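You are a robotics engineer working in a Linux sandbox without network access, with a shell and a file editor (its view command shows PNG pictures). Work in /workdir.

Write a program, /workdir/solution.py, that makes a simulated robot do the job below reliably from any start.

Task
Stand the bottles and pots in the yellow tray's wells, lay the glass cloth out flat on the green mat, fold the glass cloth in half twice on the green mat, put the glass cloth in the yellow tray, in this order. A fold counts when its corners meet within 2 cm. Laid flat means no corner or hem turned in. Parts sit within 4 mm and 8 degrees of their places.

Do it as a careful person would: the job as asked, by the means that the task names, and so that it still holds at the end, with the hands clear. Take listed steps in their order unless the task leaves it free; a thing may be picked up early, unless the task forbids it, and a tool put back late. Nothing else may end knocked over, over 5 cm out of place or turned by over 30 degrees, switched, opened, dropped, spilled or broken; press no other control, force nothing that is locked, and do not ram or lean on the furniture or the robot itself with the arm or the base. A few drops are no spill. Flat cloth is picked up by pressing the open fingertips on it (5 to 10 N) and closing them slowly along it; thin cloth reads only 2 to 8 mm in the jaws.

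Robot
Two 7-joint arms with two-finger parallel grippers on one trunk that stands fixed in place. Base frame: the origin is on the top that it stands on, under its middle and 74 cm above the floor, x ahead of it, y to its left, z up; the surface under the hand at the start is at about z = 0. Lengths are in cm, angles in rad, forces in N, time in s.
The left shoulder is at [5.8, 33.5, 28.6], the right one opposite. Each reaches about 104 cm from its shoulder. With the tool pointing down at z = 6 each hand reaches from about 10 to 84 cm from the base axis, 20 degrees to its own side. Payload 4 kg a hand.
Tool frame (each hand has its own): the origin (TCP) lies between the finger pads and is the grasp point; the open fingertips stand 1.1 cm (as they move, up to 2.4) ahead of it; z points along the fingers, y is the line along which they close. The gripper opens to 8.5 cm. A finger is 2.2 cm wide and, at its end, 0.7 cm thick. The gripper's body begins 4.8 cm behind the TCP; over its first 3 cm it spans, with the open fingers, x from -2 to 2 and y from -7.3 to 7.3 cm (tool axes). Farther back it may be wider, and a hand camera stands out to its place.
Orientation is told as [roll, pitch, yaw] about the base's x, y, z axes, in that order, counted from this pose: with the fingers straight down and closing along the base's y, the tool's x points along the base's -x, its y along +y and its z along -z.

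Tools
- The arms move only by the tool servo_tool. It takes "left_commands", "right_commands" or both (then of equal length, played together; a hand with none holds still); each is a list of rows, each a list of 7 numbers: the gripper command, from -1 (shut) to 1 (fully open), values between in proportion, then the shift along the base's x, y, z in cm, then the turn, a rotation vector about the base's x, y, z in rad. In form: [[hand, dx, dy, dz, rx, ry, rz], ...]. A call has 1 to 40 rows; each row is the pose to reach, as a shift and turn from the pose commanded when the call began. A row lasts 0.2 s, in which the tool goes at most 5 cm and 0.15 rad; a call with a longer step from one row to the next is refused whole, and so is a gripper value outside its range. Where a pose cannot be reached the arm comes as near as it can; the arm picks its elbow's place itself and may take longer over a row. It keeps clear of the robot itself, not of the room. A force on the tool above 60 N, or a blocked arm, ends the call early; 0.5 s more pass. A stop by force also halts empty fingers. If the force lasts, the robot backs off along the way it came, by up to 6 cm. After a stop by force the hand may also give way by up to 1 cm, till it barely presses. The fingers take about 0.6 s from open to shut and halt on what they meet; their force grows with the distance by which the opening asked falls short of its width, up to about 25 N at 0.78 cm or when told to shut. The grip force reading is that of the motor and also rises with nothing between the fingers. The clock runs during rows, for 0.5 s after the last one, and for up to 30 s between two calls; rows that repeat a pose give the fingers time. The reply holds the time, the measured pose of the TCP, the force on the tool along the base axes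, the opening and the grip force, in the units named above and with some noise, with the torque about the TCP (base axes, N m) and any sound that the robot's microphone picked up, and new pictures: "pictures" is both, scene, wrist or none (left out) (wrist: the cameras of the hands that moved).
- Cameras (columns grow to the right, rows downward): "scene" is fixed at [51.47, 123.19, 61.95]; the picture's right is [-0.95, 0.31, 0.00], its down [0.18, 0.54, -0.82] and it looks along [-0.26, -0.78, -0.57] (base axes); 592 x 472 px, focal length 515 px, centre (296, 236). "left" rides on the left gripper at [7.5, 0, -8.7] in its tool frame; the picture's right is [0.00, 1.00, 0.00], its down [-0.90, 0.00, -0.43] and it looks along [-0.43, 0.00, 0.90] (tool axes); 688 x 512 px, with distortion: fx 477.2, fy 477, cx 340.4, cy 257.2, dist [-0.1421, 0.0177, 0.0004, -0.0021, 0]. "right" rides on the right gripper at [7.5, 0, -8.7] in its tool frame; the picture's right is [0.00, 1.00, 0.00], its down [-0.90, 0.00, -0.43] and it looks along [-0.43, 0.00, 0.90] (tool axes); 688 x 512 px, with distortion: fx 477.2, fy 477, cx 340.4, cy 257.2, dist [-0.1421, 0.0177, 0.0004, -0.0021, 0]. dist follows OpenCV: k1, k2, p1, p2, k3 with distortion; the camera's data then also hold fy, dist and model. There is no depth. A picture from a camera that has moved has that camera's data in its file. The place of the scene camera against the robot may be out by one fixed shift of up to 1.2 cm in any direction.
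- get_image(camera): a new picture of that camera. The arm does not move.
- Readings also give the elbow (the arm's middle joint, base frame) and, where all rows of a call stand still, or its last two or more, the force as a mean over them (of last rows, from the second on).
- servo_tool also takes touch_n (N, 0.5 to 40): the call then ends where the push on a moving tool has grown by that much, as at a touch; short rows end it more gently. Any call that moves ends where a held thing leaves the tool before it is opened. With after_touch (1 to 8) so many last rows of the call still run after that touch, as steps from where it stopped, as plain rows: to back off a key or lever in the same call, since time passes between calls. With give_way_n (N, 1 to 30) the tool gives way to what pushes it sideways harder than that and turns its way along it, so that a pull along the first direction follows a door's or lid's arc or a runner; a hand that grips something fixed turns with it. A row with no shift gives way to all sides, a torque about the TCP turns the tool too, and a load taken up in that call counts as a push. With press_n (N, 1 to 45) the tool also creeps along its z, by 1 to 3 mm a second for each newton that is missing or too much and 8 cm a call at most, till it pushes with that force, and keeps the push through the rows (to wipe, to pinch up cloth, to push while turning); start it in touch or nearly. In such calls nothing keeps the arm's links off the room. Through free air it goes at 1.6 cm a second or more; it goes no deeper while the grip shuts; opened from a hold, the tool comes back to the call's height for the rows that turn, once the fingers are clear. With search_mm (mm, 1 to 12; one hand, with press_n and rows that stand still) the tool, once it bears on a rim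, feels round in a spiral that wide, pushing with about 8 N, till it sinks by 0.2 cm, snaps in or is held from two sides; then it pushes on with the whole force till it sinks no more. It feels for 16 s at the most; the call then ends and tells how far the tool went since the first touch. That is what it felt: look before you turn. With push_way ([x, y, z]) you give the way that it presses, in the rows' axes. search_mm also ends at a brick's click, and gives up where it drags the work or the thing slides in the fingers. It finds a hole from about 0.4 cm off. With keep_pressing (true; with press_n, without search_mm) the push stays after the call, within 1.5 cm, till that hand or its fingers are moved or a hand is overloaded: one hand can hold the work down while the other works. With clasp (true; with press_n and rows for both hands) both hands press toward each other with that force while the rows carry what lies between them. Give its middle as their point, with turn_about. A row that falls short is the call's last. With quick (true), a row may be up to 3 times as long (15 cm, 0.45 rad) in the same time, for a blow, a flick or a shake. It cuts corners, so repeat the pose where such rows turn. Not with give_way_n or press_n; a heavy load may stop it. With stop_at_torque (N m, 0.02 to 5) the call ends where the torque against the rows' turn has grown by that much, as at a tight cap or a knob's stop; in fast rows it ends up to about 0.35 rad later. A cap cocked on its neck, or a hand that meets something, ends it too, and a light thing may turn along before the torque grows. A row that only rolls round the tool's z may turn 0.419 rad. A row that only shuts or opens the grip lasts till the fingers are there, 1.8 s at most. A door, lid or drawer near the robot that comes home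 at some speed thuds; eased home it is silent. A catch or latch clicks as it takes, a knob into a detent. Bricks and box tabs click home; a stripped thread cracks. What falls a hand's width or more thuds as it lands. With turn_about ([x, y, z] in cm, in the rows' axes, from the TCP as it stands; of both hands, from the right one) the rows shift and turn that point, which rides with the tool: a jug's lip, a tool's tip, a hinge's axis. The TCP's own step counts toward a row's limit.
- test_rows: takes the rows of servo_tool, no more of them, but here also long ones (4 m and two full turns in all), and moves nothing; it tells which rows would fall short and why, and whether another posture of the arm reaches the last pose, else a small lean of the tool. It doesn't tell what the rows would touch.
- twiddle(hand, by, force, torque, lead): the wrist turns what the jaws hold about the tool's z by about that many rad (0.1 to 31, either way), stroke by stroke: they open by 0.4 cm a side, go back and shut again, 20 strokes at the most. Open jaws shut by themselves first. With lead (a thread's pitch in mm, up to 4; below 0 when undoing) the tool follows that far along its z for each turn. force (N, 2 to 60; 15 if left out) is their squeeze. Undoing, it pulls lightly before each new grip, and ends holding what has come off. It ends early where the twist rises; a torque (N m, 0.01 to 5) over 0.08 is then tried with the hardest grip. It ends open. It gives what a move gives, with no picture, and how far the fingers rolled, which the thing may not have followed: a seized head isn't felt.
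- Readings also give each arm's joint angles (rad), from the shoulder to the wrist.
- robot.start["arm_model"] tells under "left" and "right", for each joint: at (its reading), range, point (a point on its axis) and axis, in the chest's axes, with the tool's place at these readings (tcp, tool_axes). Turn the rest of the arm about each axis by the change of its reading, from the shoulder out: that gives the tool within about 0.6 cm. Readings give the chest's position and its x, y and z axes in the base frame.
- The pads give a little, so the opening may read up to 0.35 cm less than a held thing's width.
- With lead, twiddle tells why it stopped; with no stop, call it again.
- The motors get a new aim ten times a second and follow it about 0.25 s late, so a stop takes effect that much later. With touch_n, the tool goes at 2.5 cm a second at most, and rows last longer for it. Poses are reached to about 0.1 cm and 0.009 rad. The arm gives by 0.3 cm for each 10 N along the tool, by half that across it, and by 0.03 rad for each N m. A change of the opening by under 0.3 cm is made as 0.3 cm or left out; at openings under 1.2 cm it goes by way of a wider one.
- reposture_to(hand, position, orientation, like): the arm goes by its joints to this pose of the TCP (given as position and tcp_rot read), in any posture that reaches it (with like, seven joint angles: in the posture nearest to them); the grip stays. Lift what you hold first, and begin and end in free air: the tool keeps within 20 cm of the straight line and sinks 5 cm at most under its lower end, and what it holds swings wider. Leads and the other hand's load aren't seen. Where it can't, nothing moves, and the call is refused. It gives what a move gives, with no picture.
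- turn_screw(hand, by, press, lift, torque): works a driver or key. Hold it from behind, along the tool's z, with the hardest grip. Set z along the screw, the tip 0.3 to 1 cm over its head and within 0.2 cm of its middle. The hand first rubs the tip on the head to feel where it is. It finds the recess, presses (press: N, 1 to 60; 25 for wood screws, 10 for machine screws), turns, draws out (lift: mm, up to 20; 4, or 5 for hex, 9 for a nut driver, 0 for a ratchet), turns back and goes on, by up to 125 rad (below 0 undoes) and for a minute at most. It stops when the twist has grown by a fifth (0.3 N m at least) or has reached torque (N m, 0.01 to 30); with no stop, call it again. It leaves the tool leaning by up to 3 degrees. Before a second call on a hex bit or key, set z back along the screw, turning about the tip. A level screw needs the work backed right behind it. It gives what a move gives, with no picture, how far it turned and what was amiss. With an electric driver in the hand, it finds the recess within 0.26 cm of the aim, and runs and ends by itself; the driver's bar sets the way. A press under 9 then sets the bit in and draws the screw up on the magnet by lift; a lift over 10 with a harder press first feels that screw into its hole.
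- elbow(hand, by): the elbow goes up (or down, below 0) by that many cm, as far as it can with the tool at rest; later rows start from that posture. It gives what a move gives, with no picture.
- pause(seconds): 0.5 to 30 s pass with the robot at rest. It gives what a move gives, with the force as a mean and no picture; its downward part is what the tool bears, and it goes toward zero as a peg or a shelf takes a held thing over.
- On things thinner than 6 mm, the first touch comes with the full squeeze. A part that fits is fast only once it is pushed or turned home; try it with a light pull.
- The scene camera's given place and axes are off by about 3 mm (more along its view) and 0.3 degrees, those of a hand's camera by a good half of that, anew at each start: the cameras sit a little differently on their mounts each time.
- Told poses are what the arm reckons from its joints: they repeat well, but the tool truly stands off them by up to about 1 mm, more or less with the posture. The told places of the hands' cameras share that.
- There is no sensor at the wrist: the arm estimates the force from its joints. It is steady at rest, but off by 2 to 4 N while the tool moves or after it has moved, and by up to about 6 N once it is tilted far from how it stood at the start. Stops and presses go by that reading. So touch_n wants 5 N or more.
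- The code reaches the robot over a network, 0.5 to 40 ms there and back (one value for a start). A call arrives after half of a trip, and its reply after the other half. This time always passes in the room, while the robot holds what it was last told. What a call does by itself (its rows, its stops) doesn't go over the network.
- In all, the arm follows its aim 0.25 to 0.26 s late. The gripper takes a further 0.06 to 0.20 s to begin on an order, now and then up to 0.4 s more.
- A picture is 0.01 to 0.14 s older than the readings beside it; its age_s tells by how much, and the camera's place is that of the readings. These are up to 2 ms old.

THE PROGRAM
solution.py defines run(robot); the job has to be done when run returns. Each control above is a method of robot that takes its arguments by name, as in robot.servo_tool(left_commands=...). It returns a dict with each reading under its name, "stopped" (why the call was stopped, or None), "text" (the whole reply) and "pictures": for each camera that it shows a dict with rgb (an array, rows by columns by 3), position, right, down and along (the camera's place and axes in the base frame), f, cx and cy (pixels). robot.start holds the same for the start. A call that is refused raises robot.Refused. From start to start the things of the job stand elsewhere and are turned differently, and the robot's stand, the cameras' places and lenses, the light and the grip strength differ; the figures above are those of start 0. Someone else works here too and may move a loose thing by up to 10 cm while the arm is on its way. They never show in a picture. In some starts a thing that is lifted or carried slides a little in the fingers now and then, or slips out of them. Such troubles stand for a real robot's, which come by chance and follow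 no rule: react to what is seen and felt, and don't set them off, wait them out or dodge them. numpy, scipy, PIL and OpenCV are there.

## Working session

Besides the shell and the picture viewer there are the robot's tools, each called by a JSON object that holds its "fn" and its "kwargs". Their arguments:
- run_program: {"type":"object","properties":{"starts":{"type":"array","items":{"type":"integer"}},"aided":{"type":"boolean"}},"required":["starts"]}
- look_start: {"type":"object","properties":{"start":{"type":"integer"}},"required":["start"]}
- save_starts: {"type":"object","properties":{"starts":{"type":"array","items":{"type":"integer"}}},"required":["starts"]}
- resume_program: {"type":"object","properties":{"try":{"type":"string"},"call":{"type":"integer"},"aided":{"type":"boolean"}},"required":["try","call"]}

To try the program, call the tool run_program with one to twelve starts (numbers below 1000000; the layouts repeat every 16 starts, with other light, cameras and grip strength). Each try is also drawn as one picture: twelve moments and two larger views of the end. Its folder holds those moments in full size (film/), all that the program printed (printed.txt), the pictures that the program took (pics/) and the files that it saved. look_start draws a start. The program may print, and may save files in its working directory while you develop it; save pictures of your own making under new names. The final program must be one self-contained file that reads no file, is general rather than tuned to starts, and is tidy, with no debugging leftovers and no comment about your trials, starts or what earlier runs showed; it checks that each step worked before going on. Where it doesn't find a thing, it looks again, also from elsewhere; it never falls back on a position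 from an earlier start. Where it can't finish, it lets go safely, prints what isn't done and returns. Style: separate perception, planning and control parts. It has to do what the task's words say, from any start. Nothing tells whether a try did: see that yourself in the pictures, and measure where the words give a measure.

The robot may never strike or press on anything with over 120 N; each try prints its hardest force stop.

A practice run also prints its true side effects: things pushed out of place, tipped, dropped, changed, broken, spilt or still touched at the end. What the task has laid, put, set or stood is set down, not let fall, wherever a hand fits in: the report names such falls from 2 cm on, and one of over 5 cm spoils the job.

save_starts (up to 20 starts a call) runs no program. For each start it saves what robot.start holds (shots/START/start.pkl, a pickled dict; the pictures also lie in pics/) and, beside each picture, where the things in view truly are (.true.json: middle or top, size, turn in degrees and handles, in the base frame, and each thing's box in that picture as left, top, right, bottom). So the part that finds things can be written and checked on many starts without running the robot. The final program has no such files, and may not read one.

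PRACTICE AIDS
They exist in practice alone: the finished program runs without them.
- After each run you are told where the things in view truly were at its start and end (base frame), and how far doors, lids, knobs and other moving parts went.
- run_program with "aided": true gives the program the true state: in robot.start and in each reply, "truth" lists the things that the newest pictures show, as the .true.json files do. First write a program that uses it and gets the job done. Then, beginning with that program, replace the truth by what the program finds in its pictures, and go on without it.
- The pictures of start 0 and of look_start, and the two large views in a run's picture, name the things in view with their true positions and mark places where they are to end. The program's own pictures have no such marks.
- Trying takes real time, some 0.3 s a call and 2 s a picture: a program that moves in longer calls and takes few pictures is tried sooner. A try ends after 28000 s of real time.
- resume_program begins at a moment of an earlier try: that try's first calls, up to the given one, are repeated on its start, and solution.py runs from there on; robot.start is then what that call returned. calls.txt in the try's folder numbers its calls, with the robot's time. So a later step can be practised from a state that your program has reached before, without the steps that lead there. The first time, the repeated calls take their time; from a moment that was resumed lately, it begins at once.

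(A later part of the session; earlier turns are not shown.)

```bash
cd /workdir; wc -l src/*.py dev/*.py; cat src/90_run.py; cat dev/harness.py; cat dev/t_full.py; cat dev/build.sh
```

```text
    71 src/10_head.py
   114 src/20_geometry.py
   315 src/30_perception.py
   105 src/35_cloth_perception.py
   308 src/40_planning.py
   285 src/50_cloth_planning.py
   145 src/60_control.py
   257 src/70_job_containers.py
   165 src/80_job_cloth.py
    32 src/90_run.py
   145 dev/base0.py
   125 dev/cloth0.py
    24 dev/e1.py
    39 dev/e2.py
    33 dev/e3.py
    17 dev/e4.py
    31 dev/e5.py
    13 dev/e6.py
    24 dev/e7.py
    16 dev/e8.py
     5 dev/ed.py
    23 dev/ev_cal.py
    25 dev/ev_mount.py
    26 dev/ev_stand.py
    16 dev/fake.py
     8 dev/fe.py
     9 dev/fl.py
   134 dev/harness.py
    70 dev/kin0.py
    18 dev/lg.py
    14 dev/mont.py
    15 dev/pv.py
    18 dev/show.py
    16 dev/snaps.py
  1797 dev/sol.py
    35 dev/t_all1.py
    22 dev/t_bottles.py
     1 dev/t_full.py
    54 dev/t_lay1.py
    46 dev/t_pin1.py
    38 dev/t_pin2.py
    48 dev/util.py
    51 dev/view0.py
    46 dev/x0.py
    23 dev/x1.py
    11 dev/x2.py
    10 dev/x3.py
    30 dev/x4.py
    14 dev/xlib.py
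  4887 total


# ======================================================================================
# The job as a whole
# ======================================================================================

def persist(step, recover, tries):
    """Repeats a step till it tells that it is done."""
    for _ in range(tries):
        try:
            if step():
                return True
        except Trouble as trouble:
            print(f'{trouble}; looking again')
            try:
                recover()
            except Trouble as trouble:
                print(trouble)
    return False


def run(robot):
    scout = Scout(Rig(robot))
    packer, folder = Packer(scout), Folder(scout)
    stages = [('finding the mat and the tray', scout.look_round, 4),
              ('standing the bottles and pots in their wells', packer.advance, 24),
              ('spreading, folding and stowing the cloth', folder.advance, 40)]
    for done, (_, step, tries) in enumerate(stages):
        if not persist(step, packer.recover, tries):
            print('not done:', '; '.join(stage[0] for stage in stages[done:]))
            return
    print('done')

# ---------------------------------------------------------------- development harness
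import time as _time, traceback as _tb, pickle as _pk
np.set_printoptions(precision=2, suppress=True, linewidth=200)
_LOG = open('log.txt', 'a'); _T0 = _time.time(); _S = {'t': 0, 'n': 0, 'truth': {}, 'k': 0}
def log(*a):
    print('[%3d %.0f/%.0f]' % (_S['n'], _S['t'], _time.time() - _T0), *a, file=_LOG, flush=True)
_ARM = {'left': {'at': [-0.42132, 0.4482, 0.39008, 1.32279, -0.16773, 1.40237, -2.33717], 'range': [[-3.05433, 3.05433], [-2.19911, 2.19911], [-3.05433, 3.05433], [0.03491, 2.53073], [-3.05433, 3.05433], [-2.04204, 2.04204], [-3.05433, 3.05433]], 'point': [[6.0, 33.0, -12.83], [5.78, 33.49, 0.0], [13.84, 37.8, 18.96], [22.6, 41.08, 37.82], [37.29, 55.44, 34.23], [44.55, 62.95, 32.46], [44.56, 62.94, 15.71]], 'axis': [[0.0, 0.0, -1.0], [-0.409, 0.9125, 0.0], [0.3954, 0.1772, 0.9012], [-0.6909, 0.7039, 0.1648], [0.6837, 0.7103, -0.1672], [-0.7204, 0.6935, 0.0002], [0.0001, 0.0004, -1.0]], 'slides': [False, False, False, False, False, False, False], 'tcp': [44.56, 62.95, 1.51], 'tool_axes': [[-1.0, 0.0001, -0.0001], [0.0001, 1.0, 0.0004], [0.0001, 0.0004, -1.0]]}, 'right': {'at': [0.8861, 0.40108, 0.05637, 1.23325, -0.02129, 1.50639, 2.30872], 'range': [[-3.05433, 3.05433], [-2.19911, 2.19911], [-3.05433, 3.05433], [0.03491, 2.53073], [-3.05433, 3.05433], [-2.04204, 2.04204], [-3.05433, 3.05433]], 'point': [[6.0, -33.0, -12.83], [6.42, -33.34, 0.0], [12.11, -27.38, 19.37], [16.83, -20.59, 38.73], [30.35, -4.77, 37.4], [37.45, 3.06, 36.73], [37.47, 3.08, 19.99]], 'axis': [[0.0, 0.0, 1.0], [-0.7746, 0.6325, 0.0], [-0.2469, -0.3024, -0.9206], [-0.7405, 0.6717, -0.022], [-0.6715, -0.7383, 0.063], [-0.7398, 0.6728, -0.0008], [-0.0016, -0.0005, 1.0]], 'slides': [False, False, False, False, False, False, False], 'tcp': [37.49, 3.09, 5.78], 'tool_axes': [[-1.0, 0.0002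, -0.0016], [0.0002, 1.0, 0.0005], [0.0016, 0.0005, -1.0]]}}
class Spy:
    def __init__(self, robot):
        self.r = robot; self.start = robot.start; self.Refused = robot.Refused
        self.note(robot.start)
        self.resumed = robot.start.get('time', 0) > 1
        if 'arm_model' not in self.start: self.start = dict(self.start, arm_model=_ARM)
    def note(self, r):
        _S['t'] = r.get('time', _S['t'])
        if isinstance(r.get('truth'), list):
            for t in r['truth']:
                _S['truth'][t['name'] + ('_top' if 'top' in t else '')] = t
    def __getattr__(self, name):
        def call(**kw):
            try:
                r = getattr(self.r, name)(**kw)
            except self.r.Refused as e:
                log('REFUSED', name, e); raise
            if name != 'test_rows': _S['n'] += 1
            self.note(r)
            extra = [l for l in r['text'].split('\n') if any(w in l for w in ('reach', 'sound', 'heard', 'left the', 'search', 'felt', 'slid', 'slip'))]
            if r.get('stopped') or extra:
                log('  .', name, str(r.get('stopped'))[:95], ' | '.join(extra)[:200], r.get('left_position'), r.get('right_position'))
            return r
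        return call
def truth(name):
    return _S['truth'].get(name, {})
def _short(v):
    if isinstance(v, Container): return v.name
    if isinstance(v, Frame): return 'F(%s %.3f)' % (v.origin, v.yaw)
    if isinstance(v, View): return 'view'
    if callable(v): return 'f'
    if isinstance(v, Cloth): return 'cloth'
    if isinstance(v, np.ndarray): return str(v) if v.size < 9 else 'arr'
    if isinstance(v, (float, np.floating)): return '%.2f' % v
    if isinstance(v, (tuple, list, set)): return '(' + ', '.join(_short(x) for x in list(v)[:6]) + ')'
    if isinstance(v, dict): return '{' + ', '.join('%s: %s' % (_short(k), _short(x)) for k, x in v.items()) + '}'
    return str(v)[:100]
def trace(owner, name, skip=0, after=None):
    f = owner[name] if isinstance(owner, dict) else getattr(owner, name)
    def g(*a, **k):
        try:
            r = f(*a, **k)
        except Trouble as e:
            log(name, 'TROUBLE', e); raise
        log(name, _short(a[skip:]), '->', _short(r), after(a, r) if after else '')
        return r
    if isinstance(owner, dict): owner[name] = g
    else: setattr(owner, name, g)
_look = Rig.look
def _spy_look(self, hand, target=None):
    v = _look(self, hand, target)
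    _S['k'] += 1; v.k = _S['k']
    ok, clear = cv2.imencode('.png', v.clear)
    ok, rgb = cv2.imencode('.png', v.rgb)
    _pk.dump(dict(rgb=rgb, clear=clear, axes=v.axes, eye=v.eye, focal=v.focal, centre=v.centre, dist=v.dist, mat_colour=self.mat_colour[hand], n=_S['n'], hand=hand,
                  truth=dict(_S['truth']), poses={h: self.pose(h) for h in HANDS}, openings={h: self.opening(h) for h in HANDS}, mat=self.room.mat and (self.room.mat.origin, self.room.mat.yaw), edge=self.room.bench_edge), open('v%03d.pkl' % v.k, 'wb'))
    return v
Rig.look = _spy_look
G = globals()
for n in ('find_mat', 'find_tray', 'mount_error_from'): trace(G, n, 1)
trace(G, 'plan_holds', 1)
for n in ('take', 'insert', 'put_aside', 'bring_out'):
    trace(Packer, n, 1, lambda a, r: (a[0].rig.opening('left'), a[0].rig.pose('left')[0], [(truth(k.name).get('centre'), truth(k.name).get('tilt')) for k in a if isinstance(k, Container)]))
def cloth_truth():
    t = truth('glass cloth'); return (t.get('lies_open'), t.get('own_corners'))
trace(Folder, 'look_at_cloth', 1, lambda a, r: ('v%d' % _S['k'], int(r.area), len(r.corners), _short(tuple(r.as_rectangle())[:2] + tuple(r.as_rectangle())[3:]), cloth_truth()))
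trace(Folder, 'look_closely', 3, lambda a, r: 'v%d' % _S['k'])
_plan_lay = plan_lay
def plan_lay(room, pickup, goals, rim=0.0):
    t = _time.time(); r = _plan_lay(room, pickup, goals, rim)
    log('PICKUP', pickup.name.replace(' ', '_'), bool(r), [g[0].xy for g in pickup.grips], r and _short(r[1]), '%.1fs' % (_time.time() - t))
    return r
def snap(rig, hand, tag):
    rig.look(hand)
    log('SNAP', 'v%d' % _S['k'], tag, rig.opening(hand), rig.pose(hand)[0], cloth_truth())
_perform = Folder.perform
def _spy_perform(self, plan, *a, **k):
    if plan: log('PERFORM', {h: (_short(p.grip.xy), _short(p.hold), _short(p.poses[-1][0]), _short(p.poses[-1][1][:2, 2])) for h, p in plan[0].items()})
    return _perform(self, plan, *a, **k)
Folder.perform = _spy_perform
_pinch = Folder.pinch
def _spy_pinch(self, parts):
    try: _pinch(self, parts)
    finally:
        log('PINCH', [self.rig.opening(h) for h in parts])
        if SNAPS:
            for h in parts: snap(self.rig, h, 'pinched-' + h[0])
Folder.pinch = _spy_pinch
_unpinch = Folder.unpinch
def _spy_unpinch(self, parts):
    if SNAPS:
        for h in parts: snap(self.rig, h, 'landed-' + h[0])
    _unpinch(self, parts)
Folder.unpinch = _spy_unpinch
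_persist = persist
def print(*a): log('TROUBLE' if 'done' not in str(a[0]) else 'NOTE', *a)
def persist(step, recover, tries):
    if step.__qualname__.startswith('Folder'): log('BEGUN'); tries = CLOTH_TRIES
    return _persist(step, recover, tries)
CLOTH_TRIES = 40
_run = run
def run(robot):
    try: _run(Spy(robot))
    except Exception: log(_tb.format_exc())
trace(Scout, 'check_wells', 1, lambda a, r: (len(a[0].packed), [(truth(k.name).get('centre'), truth(k.name).get('tilt')) for k in CONTAINERS]))
def resumed(robot, mat, mount=(0, 0, 0)):
    spy = Spy(robot); scout = Scout(Rig(spy)); room = scout.room
    room.mat = Frame(np.array(mat, float), 0); room.bench_edge = mat[0] + 24; room.tray = Frame(np.array(mat) + [5, 34.5], 0)
    room.board_votes[[i for i, p in enumerate(BOARD_PLACES) if abs(p.origin[0] + 26.1) < .3 and p.origin[1] == 2 and p.yaw == 0][0]] = 1
    scout.packed = set(CONTAINERS)
    for k in CONTAINERS: room.standing[k] = room.well_foot(k)
    scout.rig.mount_error['left'] = np.r_[mount, 0, 0, 0][:6]
    log('BEGUN')
    return scout

def gaps():
    c = np.array(truth('glass cloth').get('own_corners', np.zeros((4, 3))))
    return np.sort(cdist(c, c)[np.triu_indices(4, 1)]), c[:, 2]
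_let_go = Folder.let_go
def _spy_let_go(self, hands):
    _let_go(self, hands)
    if SNAPS:
        for h in hands: snap(self.rig, h, 'risen-' + h[0])
Folder.let_go = _spy_let_go
SNAPS = False
trace(Folder, 'folds_seen', 9, lambda a, r: 'gaps %s z %s' % gaps())
CLOTH_TRIES = 10
#!/bin/bash
cd /workdir
if [ -z "$1" ]; then cat src/*.py > solution.py; else cat src/*.py dev/harness.py dev/xlib.py dev/$1.py > solution.py; fi
cat src/*.py > dev/sol.py
python3 -m py_compile solution.py && python3 dev/fake.py | grep -v '\[\]$' | grep -v "\['STEP', 'yaw'\]" | cut -c1-200; date
```

```bash
cd /workdir; cat src/80_job_cloth.py
```

```text
# ======================================================================================
# The job: the cloth
# ======================================================================================

FOLDED_SIZES = ((CLOTH_SIDE, CLOTH_SIDE), (CLOTH_SIDE / 2, CLOTH_SIDE), (CLOTH_SIDE / 2, CLOTH_SIDE / 2))


def shifted(pose, by):
    return pose[0] + at(by), pose[1]


class Folder:
    """Spreads, folds and stows the cloth."""

    def __init__(self, scout):
        self.scout, self.rig, self.room = scout, scout.rig, scout.room
        self.expected = None
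        self.folds = 0        # how many folds the cloth should have by now
        self.creases = {}     # number of a fold: the side to which its crease was laid
        self.best_area, self.stale = 0.0, 0

    def look_at_cloth(self):
        """The cloth's outline from a view centred on it."""
        room, guess = self.room, self.expected
        self.scout.park('right')
        if guess is None:
            guess = room.cloth.centre if room.cloth else room.mat.to_base((5, -35))
        for spot in [guess] + self.scout.search_spots(guess):
            for _ in range(3):
                view = self.scout.overview(np.minimum(spot - [6, 0], [room.bench_edge - 22, np.inf]), 58, 0.28)
                cloth = find_cloth(view, room.cloth_ground, spot)
                if cloth is None:
                    break
                room.cloth, self.expected = cloth, None
                if (cloth.sure | (cloth.points[:, 0] > room.bench_edge - 1.2)).mean() > 0.98 or norm(cloth.centre - spot) < 3:
                    return cloth
                spot = cloth.centre
        raise Trouble('the cloth is not to be seen')

    def look_closely(self, hand, grip):
        """How far the hand's own camera shows the pinch's place from where it was planned."""
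        cloth = find_cloth(self.rig.look(hand), self.room.cloth_ground, grip.xy, 12.0)
        if cloth is not None and grip.edge is None and cloth.lies_like(self.room.cloth):
            return np.zeros(2)
        xy = cloth and grip.edge and cloth.locate(grip.edge, 2.2)
        if xy is None:
            raise Trouble('the cloth is no longer where it lay')
        return xy - grip.edge.xy

    def reach_for(self, parts):
        """Brings the open fingertips to just over the cloth; gives each hand's shift from its plan."""
        rig = self.rig
        if 'left' not in parts:
            self.scout.park('left')
        down = {hand: pinching_pose(self.room, part.grip, part.hold) for hand, part in parts.items()}
        for hand in sorted(parts):
            rig.travel(hand, at_safe_height(backed(down[hand], 8)), None)
        rig.move({hand: [backed(pose, 8)] for hand, pose in down.items()}, opening=max(part.grip.opening for part in parts.values()))
        shifts = {hand: self.look_closely(hand, part.grip) for hand, part in parts.items()}
        rig.move({hand: [raised(shifted(pose, shifts[hand]), 3.5)] for hand, pose in down.items()})
        rig.try_move({hand: [raised(shifted(pose, shifts[hand]), 0.5)] for hand, pose in down.items()}, speed=5, touch_n=8)
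        return shifts

    def stroke(self, steps, closings, force):
        """Presses the fingertips down and takes them through steps of (opening, shift along the closing)."""
        rig = self.rig
        rig.send({hand: [(shifted(rig.aim[hand], way * closing), opening) for opening, way in steps]
                  for hand, closing in closings.items()}, press_n=force, push_way=[0, 0, -1])

    def pinch(self, parts):
        """Closes the pressed fingertips slowly along the cloth, so that a ridge rises between them."""
        grip = next(iter(parts.values())).grip
        shares = np.r_[0, 0, np.linspace(0, 1, 1 + int(grip.opening / 0.45)), 1, 1, 1]
        self.stroke([((1 - s) * grip.opening, s * grip.slide) for s in shares], {hand: part.grip.closing for hand, part in parts.items()}, 7)
        self.rig.shift(list(parts), 2 * UP, speed=5)
        if min(map(self.rig.opening, parts)) < 0.08:
            raise Trouble('the cloth is not in the fingers')

    def unpinch(self, parts):
        """Opens the pressed fingertips, which draws the ridge flat again, and strokes it outward."""
        grip = next(iter(parts.values())).grip
        closings = {hand: self.rig.aim[hand][1][:2, 1] * np.sign(left_of(direction(part.hold.yaw)) @ part.grip.closing)
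                    for hand, part in parts.items()}
        opening = [(s * grip.opening, -s * grip.slide) for s in np.r_[0, 0, np.linspace(0, 1, 7)]]
        self.stroke(opening + [(grip.opening, -grip.slide - s * SMOOTHING) for s in (0.25, 0.5, 0.75, 1, 1)], closings, 5)

    def follow(self, paths, speed):
        """Moves the hands along their paths, and on to the end if the cloth slips from one of them."""
        rig = self.rig
        for _ in range(3):
            if rig.try_move(paths, speed):
                return
            done = np.argmin(sum(norm(np.array([pose[0] for pose in poses]) - rig.aim[hand][0]) for hand, poses in paths.items()))
            paths = {hand: poses[min(done + 1, len(poses) - 1):] for hand, poses in paths.items()}
        raise Trouble('the hands were held up with the cloth')

    def let_go(self, hands):
        rig = self.rig
        if any(rig.asked[hand] < RELEASE_OPENING for hand in hands):
            rig.fingers(hands, [1.2, RELEASE_OPENING, RELEASE_OPENING])
        rig.try_move({hand: [backed(rig.aim[hand], 5)] for hand in hands}, speed=8)

    def perform(self, plan, speed):
        """Pinches the cloth, takes it along the planned way and lets it go."""
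        if plan is None:
            raise Trouble('the hands find no way with the cloth')
        parts, goal = plan
        shifts = self.reach_for(parts)
        try:
            self.pinch(parts)
            self.expected = goal.to_base((CLOTH_SIDE / 3, 0))
            self.follow({hand: [shifted(pose, shifts[hand]) for pose in part.poses] for hand, part in parts.items()}, speed)
            if all(part.grip.edge for part in parts.values()):
                self.unpinch(parts)
        finally:
            self.let_go(list(parts))

    def spread(self, cloth):
        self.stale = 0 if cloth.area > self.best_area + 20 else self.stale + 1
        self.best_area = max(self.best_area, cloth.area)
        pickups = hem_pickups(cloth)[:8] + far_pickups(cloth)[:3] + tip_pickups(cloth)
        if self.stale > 2:
            self.best_area, self.stale, pickups = 0.0, 0, tip_pickups(cloth)
        elif self.stale > 1:
            pickups = pickups[1:] + pickups[:1]
        self.perform(plan_spreading(self.room, pickups), 14)

    def fold(self, plan):
        self.folds += 1
        if plan is not None:
            self.creases[self.folds] = -direction(plan[1].yaw)
        self.perform(plan, 9)

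    def folds_seen(self, shape):
        """How many good folds a shape shows, of those that were made: 0 for the flat cloth, or None."""
        for folds in range(self.folds + 1):
            excess = np.sort(shape.size) - FOLDED_SIZES[folds]
            if excess.min() > -0.7 and excess.max() < 1.3 and shape.misfit < 1.3 and shape.blunt < 1.6:
                return folds
        return None

    def lies_on_mat(self, shape):
        mat = self.room.mat
        unavoidable = max(0.0, mat.to_local(flat_places(self.room)[0].origin)[0] + CLOTH_SIDE - MAT_SIDE / 2)
        return box_distance(mat.to_local(shape.corners), MAT_SIDE / 2).max() < unavoidable + 2.0

    def advance(self):
        """Looks at the cloth and does the next thing that it needs. Tells whether it lies in the tray."""
        room, cloth = self.room, self.look_at_cloth()
        shape = cloth.as_rectangle()
        folds = self.folds_seen(shape)
        self.folds = folds or 0
        if folds == 2:
            self.scout.find_the_tray()
            room.cloth = cloth
            if box_distance(room.tray.to_local(shape.corners) - RECESS_AT, RECESS_SIDE / 2).max() < 0.3:
                return True
            self.perform(plan_stow(room, shape, self.creases[2]), 9)
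        elif folds == 1:
            self.fold(plan_second_fold(room, shape, self.creases[1]))
        elif folds == 0 and self.lies_on_mat(shape):
            self.fold(plan_first_fold(room, shape))
        else:
            self.spread(cloth)
        return False
```

```bash
cd /workdir; cat src/50_cloth_planning.py
```

```text
# ======================================================================================
# Planning: the cloth
# ======================================================================================

RELEASE_OPENING = 2.4
DRAG = 9.0        # how far a hanging hem is trailed before the cloth is laid, so that it cannot tuck under
SMOOTHING = 2.0   # how far the open fingers stroke outward over a pinched edge
LEANS = (0.0, -0.25, 0.25, -0.45, 0.45, -0.6, 0.6)

# A place on the cloth's outline, and the direction into the cloth there.
Edge = namedtuple('Edge', 'xy inward is_tip')
# A pinch: the middle of the open jaws, the direction along which they close, their opening, and how
# far the hand goes that way meanwhile. The edge is the one that the pinch is measured from, if any.
Grip = namedtuple('Grip', 'xy closing opening slide edge')
# The way of a frame that rides with the held cloth, as rows of x, y, z and turn. The frame heads to
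# the side on which the cloth lies when it is let go.
Course = namedtuple('Course', 'source steps')
# One hand's part in a move: its pinch, how it holds for it, and the poses that follow.
Part = namedtuple('Part', 'grip hold poses')


def edge_grips(edge, opening=4.2, margin=1.1, slews=(0.0, 0.35, -0.35, 0.75, -0.75)):
    """Pinches that gather the edge against an inner finger that stays where it is, the best first."""
    closings = [direction(heading(edge.inward) + slew) for slew in slews]
    return [Grip(edge.xy + margin * edge.inward + opening / 2 * closing, closing, opening, opening / 2, edge) for closing in closings]


def root_of(grip):
    return grip.xy + grip.slide * grip.closing


def pose_over(spot, axes, opening, floor):
    """The tool's pose with its fingertips at the spot, or so much higher that they clear the floor."""
    overhang = FINGER_HALF_WIDTH * abs(axes[2, 0]) + (opening / 2 + FINGER_END) * abs(axes[2, 1])
    return at(spot, max(spot[2], floor + overhang)) - fingertip_reach(opening) * axes[:, 2], axes


def pinching_pose(room, grip, hold):
    return pose_over(at(grip.xy), hand_axes(hold.yaw, hold.lean), grip.opening, room.surface(grip.xy))


def can_press(room, hand, grip, hold):
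    pose = pinching_pose(room, grip, hold)
    approach = between(at_safe_height(backed(pose, 8)), backed(pose, 8), 6.0) + [backed(pose, 4), pose]
    return room.arms[hand].posture(raised(pose, -0.7)) is not None and room.can_follow(hand, approach) \
        and min(room.hand_clearance(backed(pose, by), grip.opening) for by in (0, 8)) > 0.2


def pinch_holds(room, hand, grips):
    """The workable pinches, each with its cost and the most upright hold for it."""
    for rank, grip in enumerate(grips):
        for yaw in heading(grip.closing) + np.array([1, -1]) * np.pi / 2:
            if abs(wrist_twist(room.arms[hand], grip.xy, yaw)) < 2.85:
                lean = next((lean for lean in LEANS if can_press(room, hand, grip, Hold(yaw, lean))), None)
                if lean is not None:
                    yield 2 * abs(lean) + 0.3 * rank, grip, Hold(yaw, lean)


def make_course(source, keys):
    keys = np.array(keys, float)
    legs = [np.linspace(a, b, 2 + int(max(norm(b[:3] - a[:3]) / 4, abs(b[3] - a[3]) / 0.2)))[1:] for a, b in zip(keys, keys[1:])]
    return Course(source, np.vstack([keys[:1]] + legs))


def fingertip_track(course, grip):
    """Where the shut fingertips go (x, y, z) for the pinched cloth to follow a course."""
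    held = course.source.to_local(root_of(grip))
    return np.array([at(Frame(step[:2], course.source.yaw + step[3]).to_base(held), step[2]) for step in course.steps])


def suited_tilt(arm, spot):
    """The tilt of the fingers, as a level vector, with which an arm best reaches a spot."""
    reach = spot[:2] - arm.base
    return unit(reach) * np.clip((np.hypot(norm(reach), spot[2] + 4) - 42) / 55, -0.6, 0.6)


def final_tilts(room, hand, grip, hold, course):
    """The tilts that a hand may end with, and their costs. An edge is let go with both fingertips on
    the bench; a crease from fingers that point at the cloth, so that it lies down flat."""
    end, turned = fingertip_track(course, grip)[-1], course.steps[-1, 3]
    if grip.edge is None:
        body = direction(course.source.yaw + turned)
        return [(0.5 - parting + 0.5 * abs(aside), parting * body + aside * left_of(body))
                for parting in (0.5, 0.3, 0.1) for aside in (0.0, 0.3, -0.3)]
    closing = direction(heading(grip.closing) + turned)
    smoothed = grip._replace(xy=end[:2] - (grip.slide + SMOOTHING) * closing)
    lean = next((lean for lean in LEANS if can_press(room, hand, smoothed, Hold(hold.yaw + turned, lean))), None)
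    return [] if lean is None else [(abs(lean), -lean * direction(hold.yaw + turned))]


def carrying_poses(arm, grip, hold, course, final_tilt):
    """Poses along a course. The hand turns with the cloth, and tilts the way that suits its reach."""
    gone = np.r_[0, np.cumsum(norm(np.diff(course.steps[:, :3], axis=0)))]
    poses = []
    for spot, turned, way in zip(fingertip_track(course, grip), course.steps[:, 3], gone):
        tilt = -hold.lean * direction(hold.yaw + turned)
        tilt += (suited_tilt(arm, spot) - tilt) * min(1.0, way / 15)
        tilt += (final_tilt - tilt) * max(0.0, 1 - (gone[-1] - way) / 13)
        axes = turn(at(-left_of(tilt)), norm(tilt)) @ hand_axes(hold.yaw + turned)
        poses.append(pose_over(spot, axes, 0.0 if grip.edge else RELEASE_OPENING, course.steps[-1, 2]))
    return poses[1:]


def hand_ways(room, hand, grips, course):
    """A hand's first few workable parts along a course, each with its cost and its postures."""
    arm, found = room.arms[hand], []
    for cost, grip, hold in pinch_holds(room, hand, grips):
        start = arm.posture(pinching_pose(room, grip, hold))
        for extra, tilt in final_tilts(room, hand, grip, hold, course) if start is not None else ():
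            poses = carrying_poses(arm, grip, hold, course, tilt)
            postures = room.postures_along(hand, poses + [backed(poses[-1], 5)], start)
            if postures and all(room.hand_clearance(pose, RELEASE_OPENING) > 0.2 for pose in poses[::-2]):
                found.append((cost + extra, Part(grip, hold, poses), [start] + postures))
                break
        if len(found) == 4:
            break
    return found


def plan_parts(room, grips, course):
    """The cheapest parts for the hands that keep the arms apart: {hand: part} or None."""
    ways = []
    for hand in grips:
        ways.append(hand_ways(room, hand, grips[hand], course))
        if not ways[-1]:
            return None
    for choice in sorted(product(*ways), key=lambda choice: sum(way[0] for way in choice)):
        if len(choice) == 1 or all(room.arms_apart(dict(zip(grips, postures)), 4.0) > 0.5
                                   for postures in list(zip(*(way[2] for way in choice)))[::2]):
            return {hand: way[1] for hand, way in zip(grips, choice)}
    return None


# A way to take the cloth up: the possible pinches for one hand or two, a frame that heads from
# there into the cloth, and the length that will hang from the fingers.
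Pickup = namedtuple('Pickup', 'name grips source drop')


def lay_course(room, pickup, goal, rim):
    """Lifts the cloth till it hangs free, trails its lowest hem, over a rim if there is one, and
    draws it down so that the pickup's frame ends at the goal."""
    source, drop = pickup.source, pickup.drop
    swing, ahead = wrap(goal.yaw - source.yaw), direction(goal.yaw)
    peeled, hung = source.origin + 0.3 * drop * unit(room.cloth.centre - source.origin), goal.origin + (drop + DRAG) * ahead
    high = drop + rim + 3
    if pickup.grips[0][0].edge:
        lift = [(*peeled, 0.7 * drop, 0.1 * swing), (*(0.7 * peeled + 0.3 * hung), high, 0.3 * swing)]
        landing = [(3, 3.5), (0, 2.4), (SMOOTHING - 0.5, MAT_TOP + 0.4)]
    else:
        lift, landing = [(*source.origin, high, 0)], [(3, 3), (0, MAT_TOP + 0.6)]
    descent = [(drop + DRAG, high), (drop + DRAG - 1, high - 1.5), (drop, drop - 1.5), (drop - 4, drop - 4.5)] + landing
    return make_course(source, [(*source.origin, 0, 0), (*source.origin, 3, 0)] + lift
                       + [(*(goal.origin + way * ahead), z, swing) for way, z in descent])


def plan_lay(room, pickup, goals, rim=0.0):
    """The easiest way to lay the cloth at one of the goals: ({hand: part}, goal) or None."""
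    options = []
    for hands, (rank, goal) in product((HANDS, HANDS[::-1]), enumerate(goals)):
        course = lay_course(room, pickup, goal, rim)
        tracks = {hand: fingertip_track(course, grips[0]) for hand, grips in zip(hands, pickup.grips)}
        reach = max(np.abs(norm(track[:, :2] - room.arms[hand].base) - 45).max() for hand, track in tracks.items())
        if reach < 38 and (len(tracks) == 1 or (tracks['left'] - tracks['right'])[:, 1].min() > -8):
            options.append((abs(course.steps[-1, 3]) + reach / 15 + 0.3 * rank, hands, course, goal))
    for _, hands, course, goal in sorted(options, key=lambda option: option[0])[:6]:
        parts = plan_parts(room, dict(zip(hands, pickup.grips)), course)
        if parts:
            return parts, goal
    return None


# --- Spreading -------------------------------------------------------------------------

def flat_places(room):
    """Places for the middle of the cloth's back hem on the mat, clear of the left arm's column."""
    base, play = room.arms['left'].base, (MAT_SIDE - CLOTH_SIDE) / 2 - 0.5
    x = np.clip(room.mat.origin[0] + MAT_SIDE / 2 - CLOTH_SIDE - 0.5, base[0] + 6.5, base[0] + 9)
    y = np.clip((base[1] + room.mat.origin[1]) / 2 + 1, room.mat.origin[1] - play, room.mat.origin[1] + play)
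    return [Frame(np.array([x + ahead, y + aside]), 0.0) for ahead, aside in ((0, 0), (0, -1.5), (0, 1.5), (1.5, 0), (1.5, -2), (1.5, 2))]


def work_places(room, length, width):
    """Where a cloth of that size can be drawn out on the free bench, within reach of both hands."""
    x, y = room.bench_edge - 17, room.mat.origin[1]
    places = [Frame(np.array([x, y + aside]), np.pi / 2) for aside in (-46, -38)] \
        + [Frame(np.array([x, y + aside + length]), -np.pi / 2) for aside in (-40, -32)]
    if length < CLOTH_SIDE + 4:
        y += max(width, CLOTH_SIDE) / 2 - 47
        places = [Frame(np.array([max(x + 12 - length, 12), y]), 0.0), Frame(np.array([x + 15, y]), np.pi)] + places
    return places


def tip_edge(tip):
    return Edge(tip.xy, tip.inward, True)


def hem_pickups(cloth):
    """Two places on one straight hem that begins at a corner, the widest pair first."""
    found = []
    for tip in cloth.corners:
        for along, length in tip.hems:
            inward = left_of(along) * np.sign(left_of(along) @ tip.inward)
            far = [other for other in cloth.tips if abs(norm(other.xy - tip.xy) - CLOTH_SIDE + 0.5) < 2.0
                   and unit(other.xy - tip.xy) @ along > 0.97 and abs(other.angle - np.pi / 2) < 0.45]
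            if far and length > 8:
                second, worth = tip_edge(far[0]), CLOTH_SIDE + 3 * far[0].square + 0.05 * length
            elif length > 13:
                worth = min(length, CLOTH_SIDE) - 2
                second = Edge(cloth.nearest(tip.xy + worth * along), unit(inward - 0.6 * along), False)
            else:
                continue
            along = unit(second.xy - tip.xy)
            source = Frame(tip.xy + CLOTH_SIDE / 2 * along, heading(left_of(along) * np.sign(left_of(along) @ inward)))
            drop = np.hypot(CLOTH_SIDE, CLOTH_SIDE - min(worth, CLOTH_SIDE)) - 2.5
            grips = edge_grips(tip_edge(tip)), edge_grips(second)
            found.append((worth, Pickup('hem' if worth > 22 else 'part of a hem', grips, source, drop)))
    return [pickup for _, pickup in sorted(found, key=lambda item: -item[0])]


def far_pickups(cloth):
    """The two ends of a cloth that is drawn out long, one of them taken a little to the side so
    that the corners which hang between them do not come to cover each other."""
    found = []
    for near, far in product(cloth.tips, repeat=2):
        if norm(far.xy - near.xy) > 0.85 * CLOTH_SIDE:
            for along, length in far.hems:
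                inward = left_of(along) * np.sign(left_of(along) @ far.inward)
                second = Edge(cloth.nearest(far.xy + np.clip(length - 1.5, 3, 7) * along), inward, False)
                across = left_of(unit(second.xy - near.xy))
                source = Frame((near.xy + second.xy) / 2, heading(across * np.sign(across @ inward)))
                worth = norm(far.xy - near.xy) + 3 * near.square + min(length, 9)
                found.append((worth, Pickup('ends', (edge_grips(tip_edge(near)), edge_grips(second)), source, 0.85 * CLOTH_SIDE)))
    return [pickup for _, pickup in sorted(found, key=lambda item: -item[0])]


def tip_pickups(cloth):
    """Single tips, the likeliest corners first."""
    tips = sorted(cloth.tips, key=lambda tip: abs(tip.angle - 1.5) - 2 * tip.square - 0.1 * norm(tip.xy - cloth.centre))
    return [Pickup('tip', (edge_grips(tip_edge(tip)),), Frame(tip.xy, heading(tip.inward)), np.sqrt(2) * CLOTH_SIDE - 4)
            for tip in tips]


def plan_spreading(room, pickups):
    """A lay from the first pickup that allows one; a whole hem goes on the mat if it can."""
    options = [(pickup, flat_places(room)) for pickup in pickups if pickup.name == pickups[0].name == 'hem']
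    options += [(pickup, work_places(room, pickup.drop, norm(pickup.grips[0][0].xy - pickup.grips[-1][0].xy))) for pickup in pickups]
    return next(filter(None, (plan_lay(room, pickup, goals) for pickup, goals in options)), None)


# --- Folding and stowing -----------------------------------------------------------------

def crease_pickup(middle, across, opening, offsets):
    """Pinches on the line that halves the cloth. Lifted there, its halves hang side by side."""
    grips = [[Grip(middle + offset * left_of(across), across, opening, 0.0, None)] for offset in offsets]
    return Pickup('crease', grips, Frame(middle, heading(across)), (CLOTH_SIDE - opening) / 2)


def plan_first_fold(room, shape):
    """Both hands lift the line across the cloth's middle, and draw it down toward the mat's front."""
    pickup = crease_pickup(shape.frame.origin, -shape.frame.axes[0], 4.0, np.array([-1, 1]) * (CLOTH_SIDE / 2 - 2.2))
    x, y = min(room.mat.origin[0] + MAT_SIDE / 2 - 1.5, room.arms['left'].base[0] + 35.5), flat_places(room)[0].origin[1]
    return plan_lay(room, pickup, [Frame(np.array([x - 2 - back, y]), np.pi) for back in (0, 2, 4)])


def plan_second_fold(room, shape, crease):
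    """One hand lifts the strip's middle in a tall ridge, nearer to its open side than to its crease."""
    along = shape.frame.axes[np.argmax(shape.size)]
    for across in sorted((along, -along), key=lambda across: across[1]):
        pickup = crease_pickup(shape.frame.origin, across, 8.0, [-1.9 * np.sign(left_of(across) @ crease)])
        x = min(room.mat.origin[0] + MAT_SIDE / 2 - 9.5, room.arms['left'].base[0] + 28)
        side = np.sign(across[1])
        plan = plan_lay(room, pickup, [Frame(np.array([x, room.mat.origin[1] - side * way]), side * np.pi / 2) for way in (5, 8)])
        if plan:
            return plan
    return None


def plan_stow(room, shape, crease):
    """Hangs the folded cloth from its last crease, and draws it down in the tray's recess."""
    inward = min([*shape.frame.axes, *-shape.frame.axes], key=lambda side: side @ crease)
    half = np.abs(shape.frame.axes @ inward) @ shape.size / 2
    edge = Edge(shape.frame.origin - half * inward, inward, False)
    pickup = Pickup('packet', (edge_grips(edge, 4.0, 1.4, [0.0]),), Frame(edge.xy, heading(inward)), 2 * half - 5.4)
    yaws = room.tray.yaw + np.array([-1, 1, 0]) * np.pi / 2
    return plan_lay(room, pickup, [Frame(room.tray.to_base(RECESS_AT) - half * direction(yaw), yaw) for yaw in yaws], TRAY_TOP)
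```

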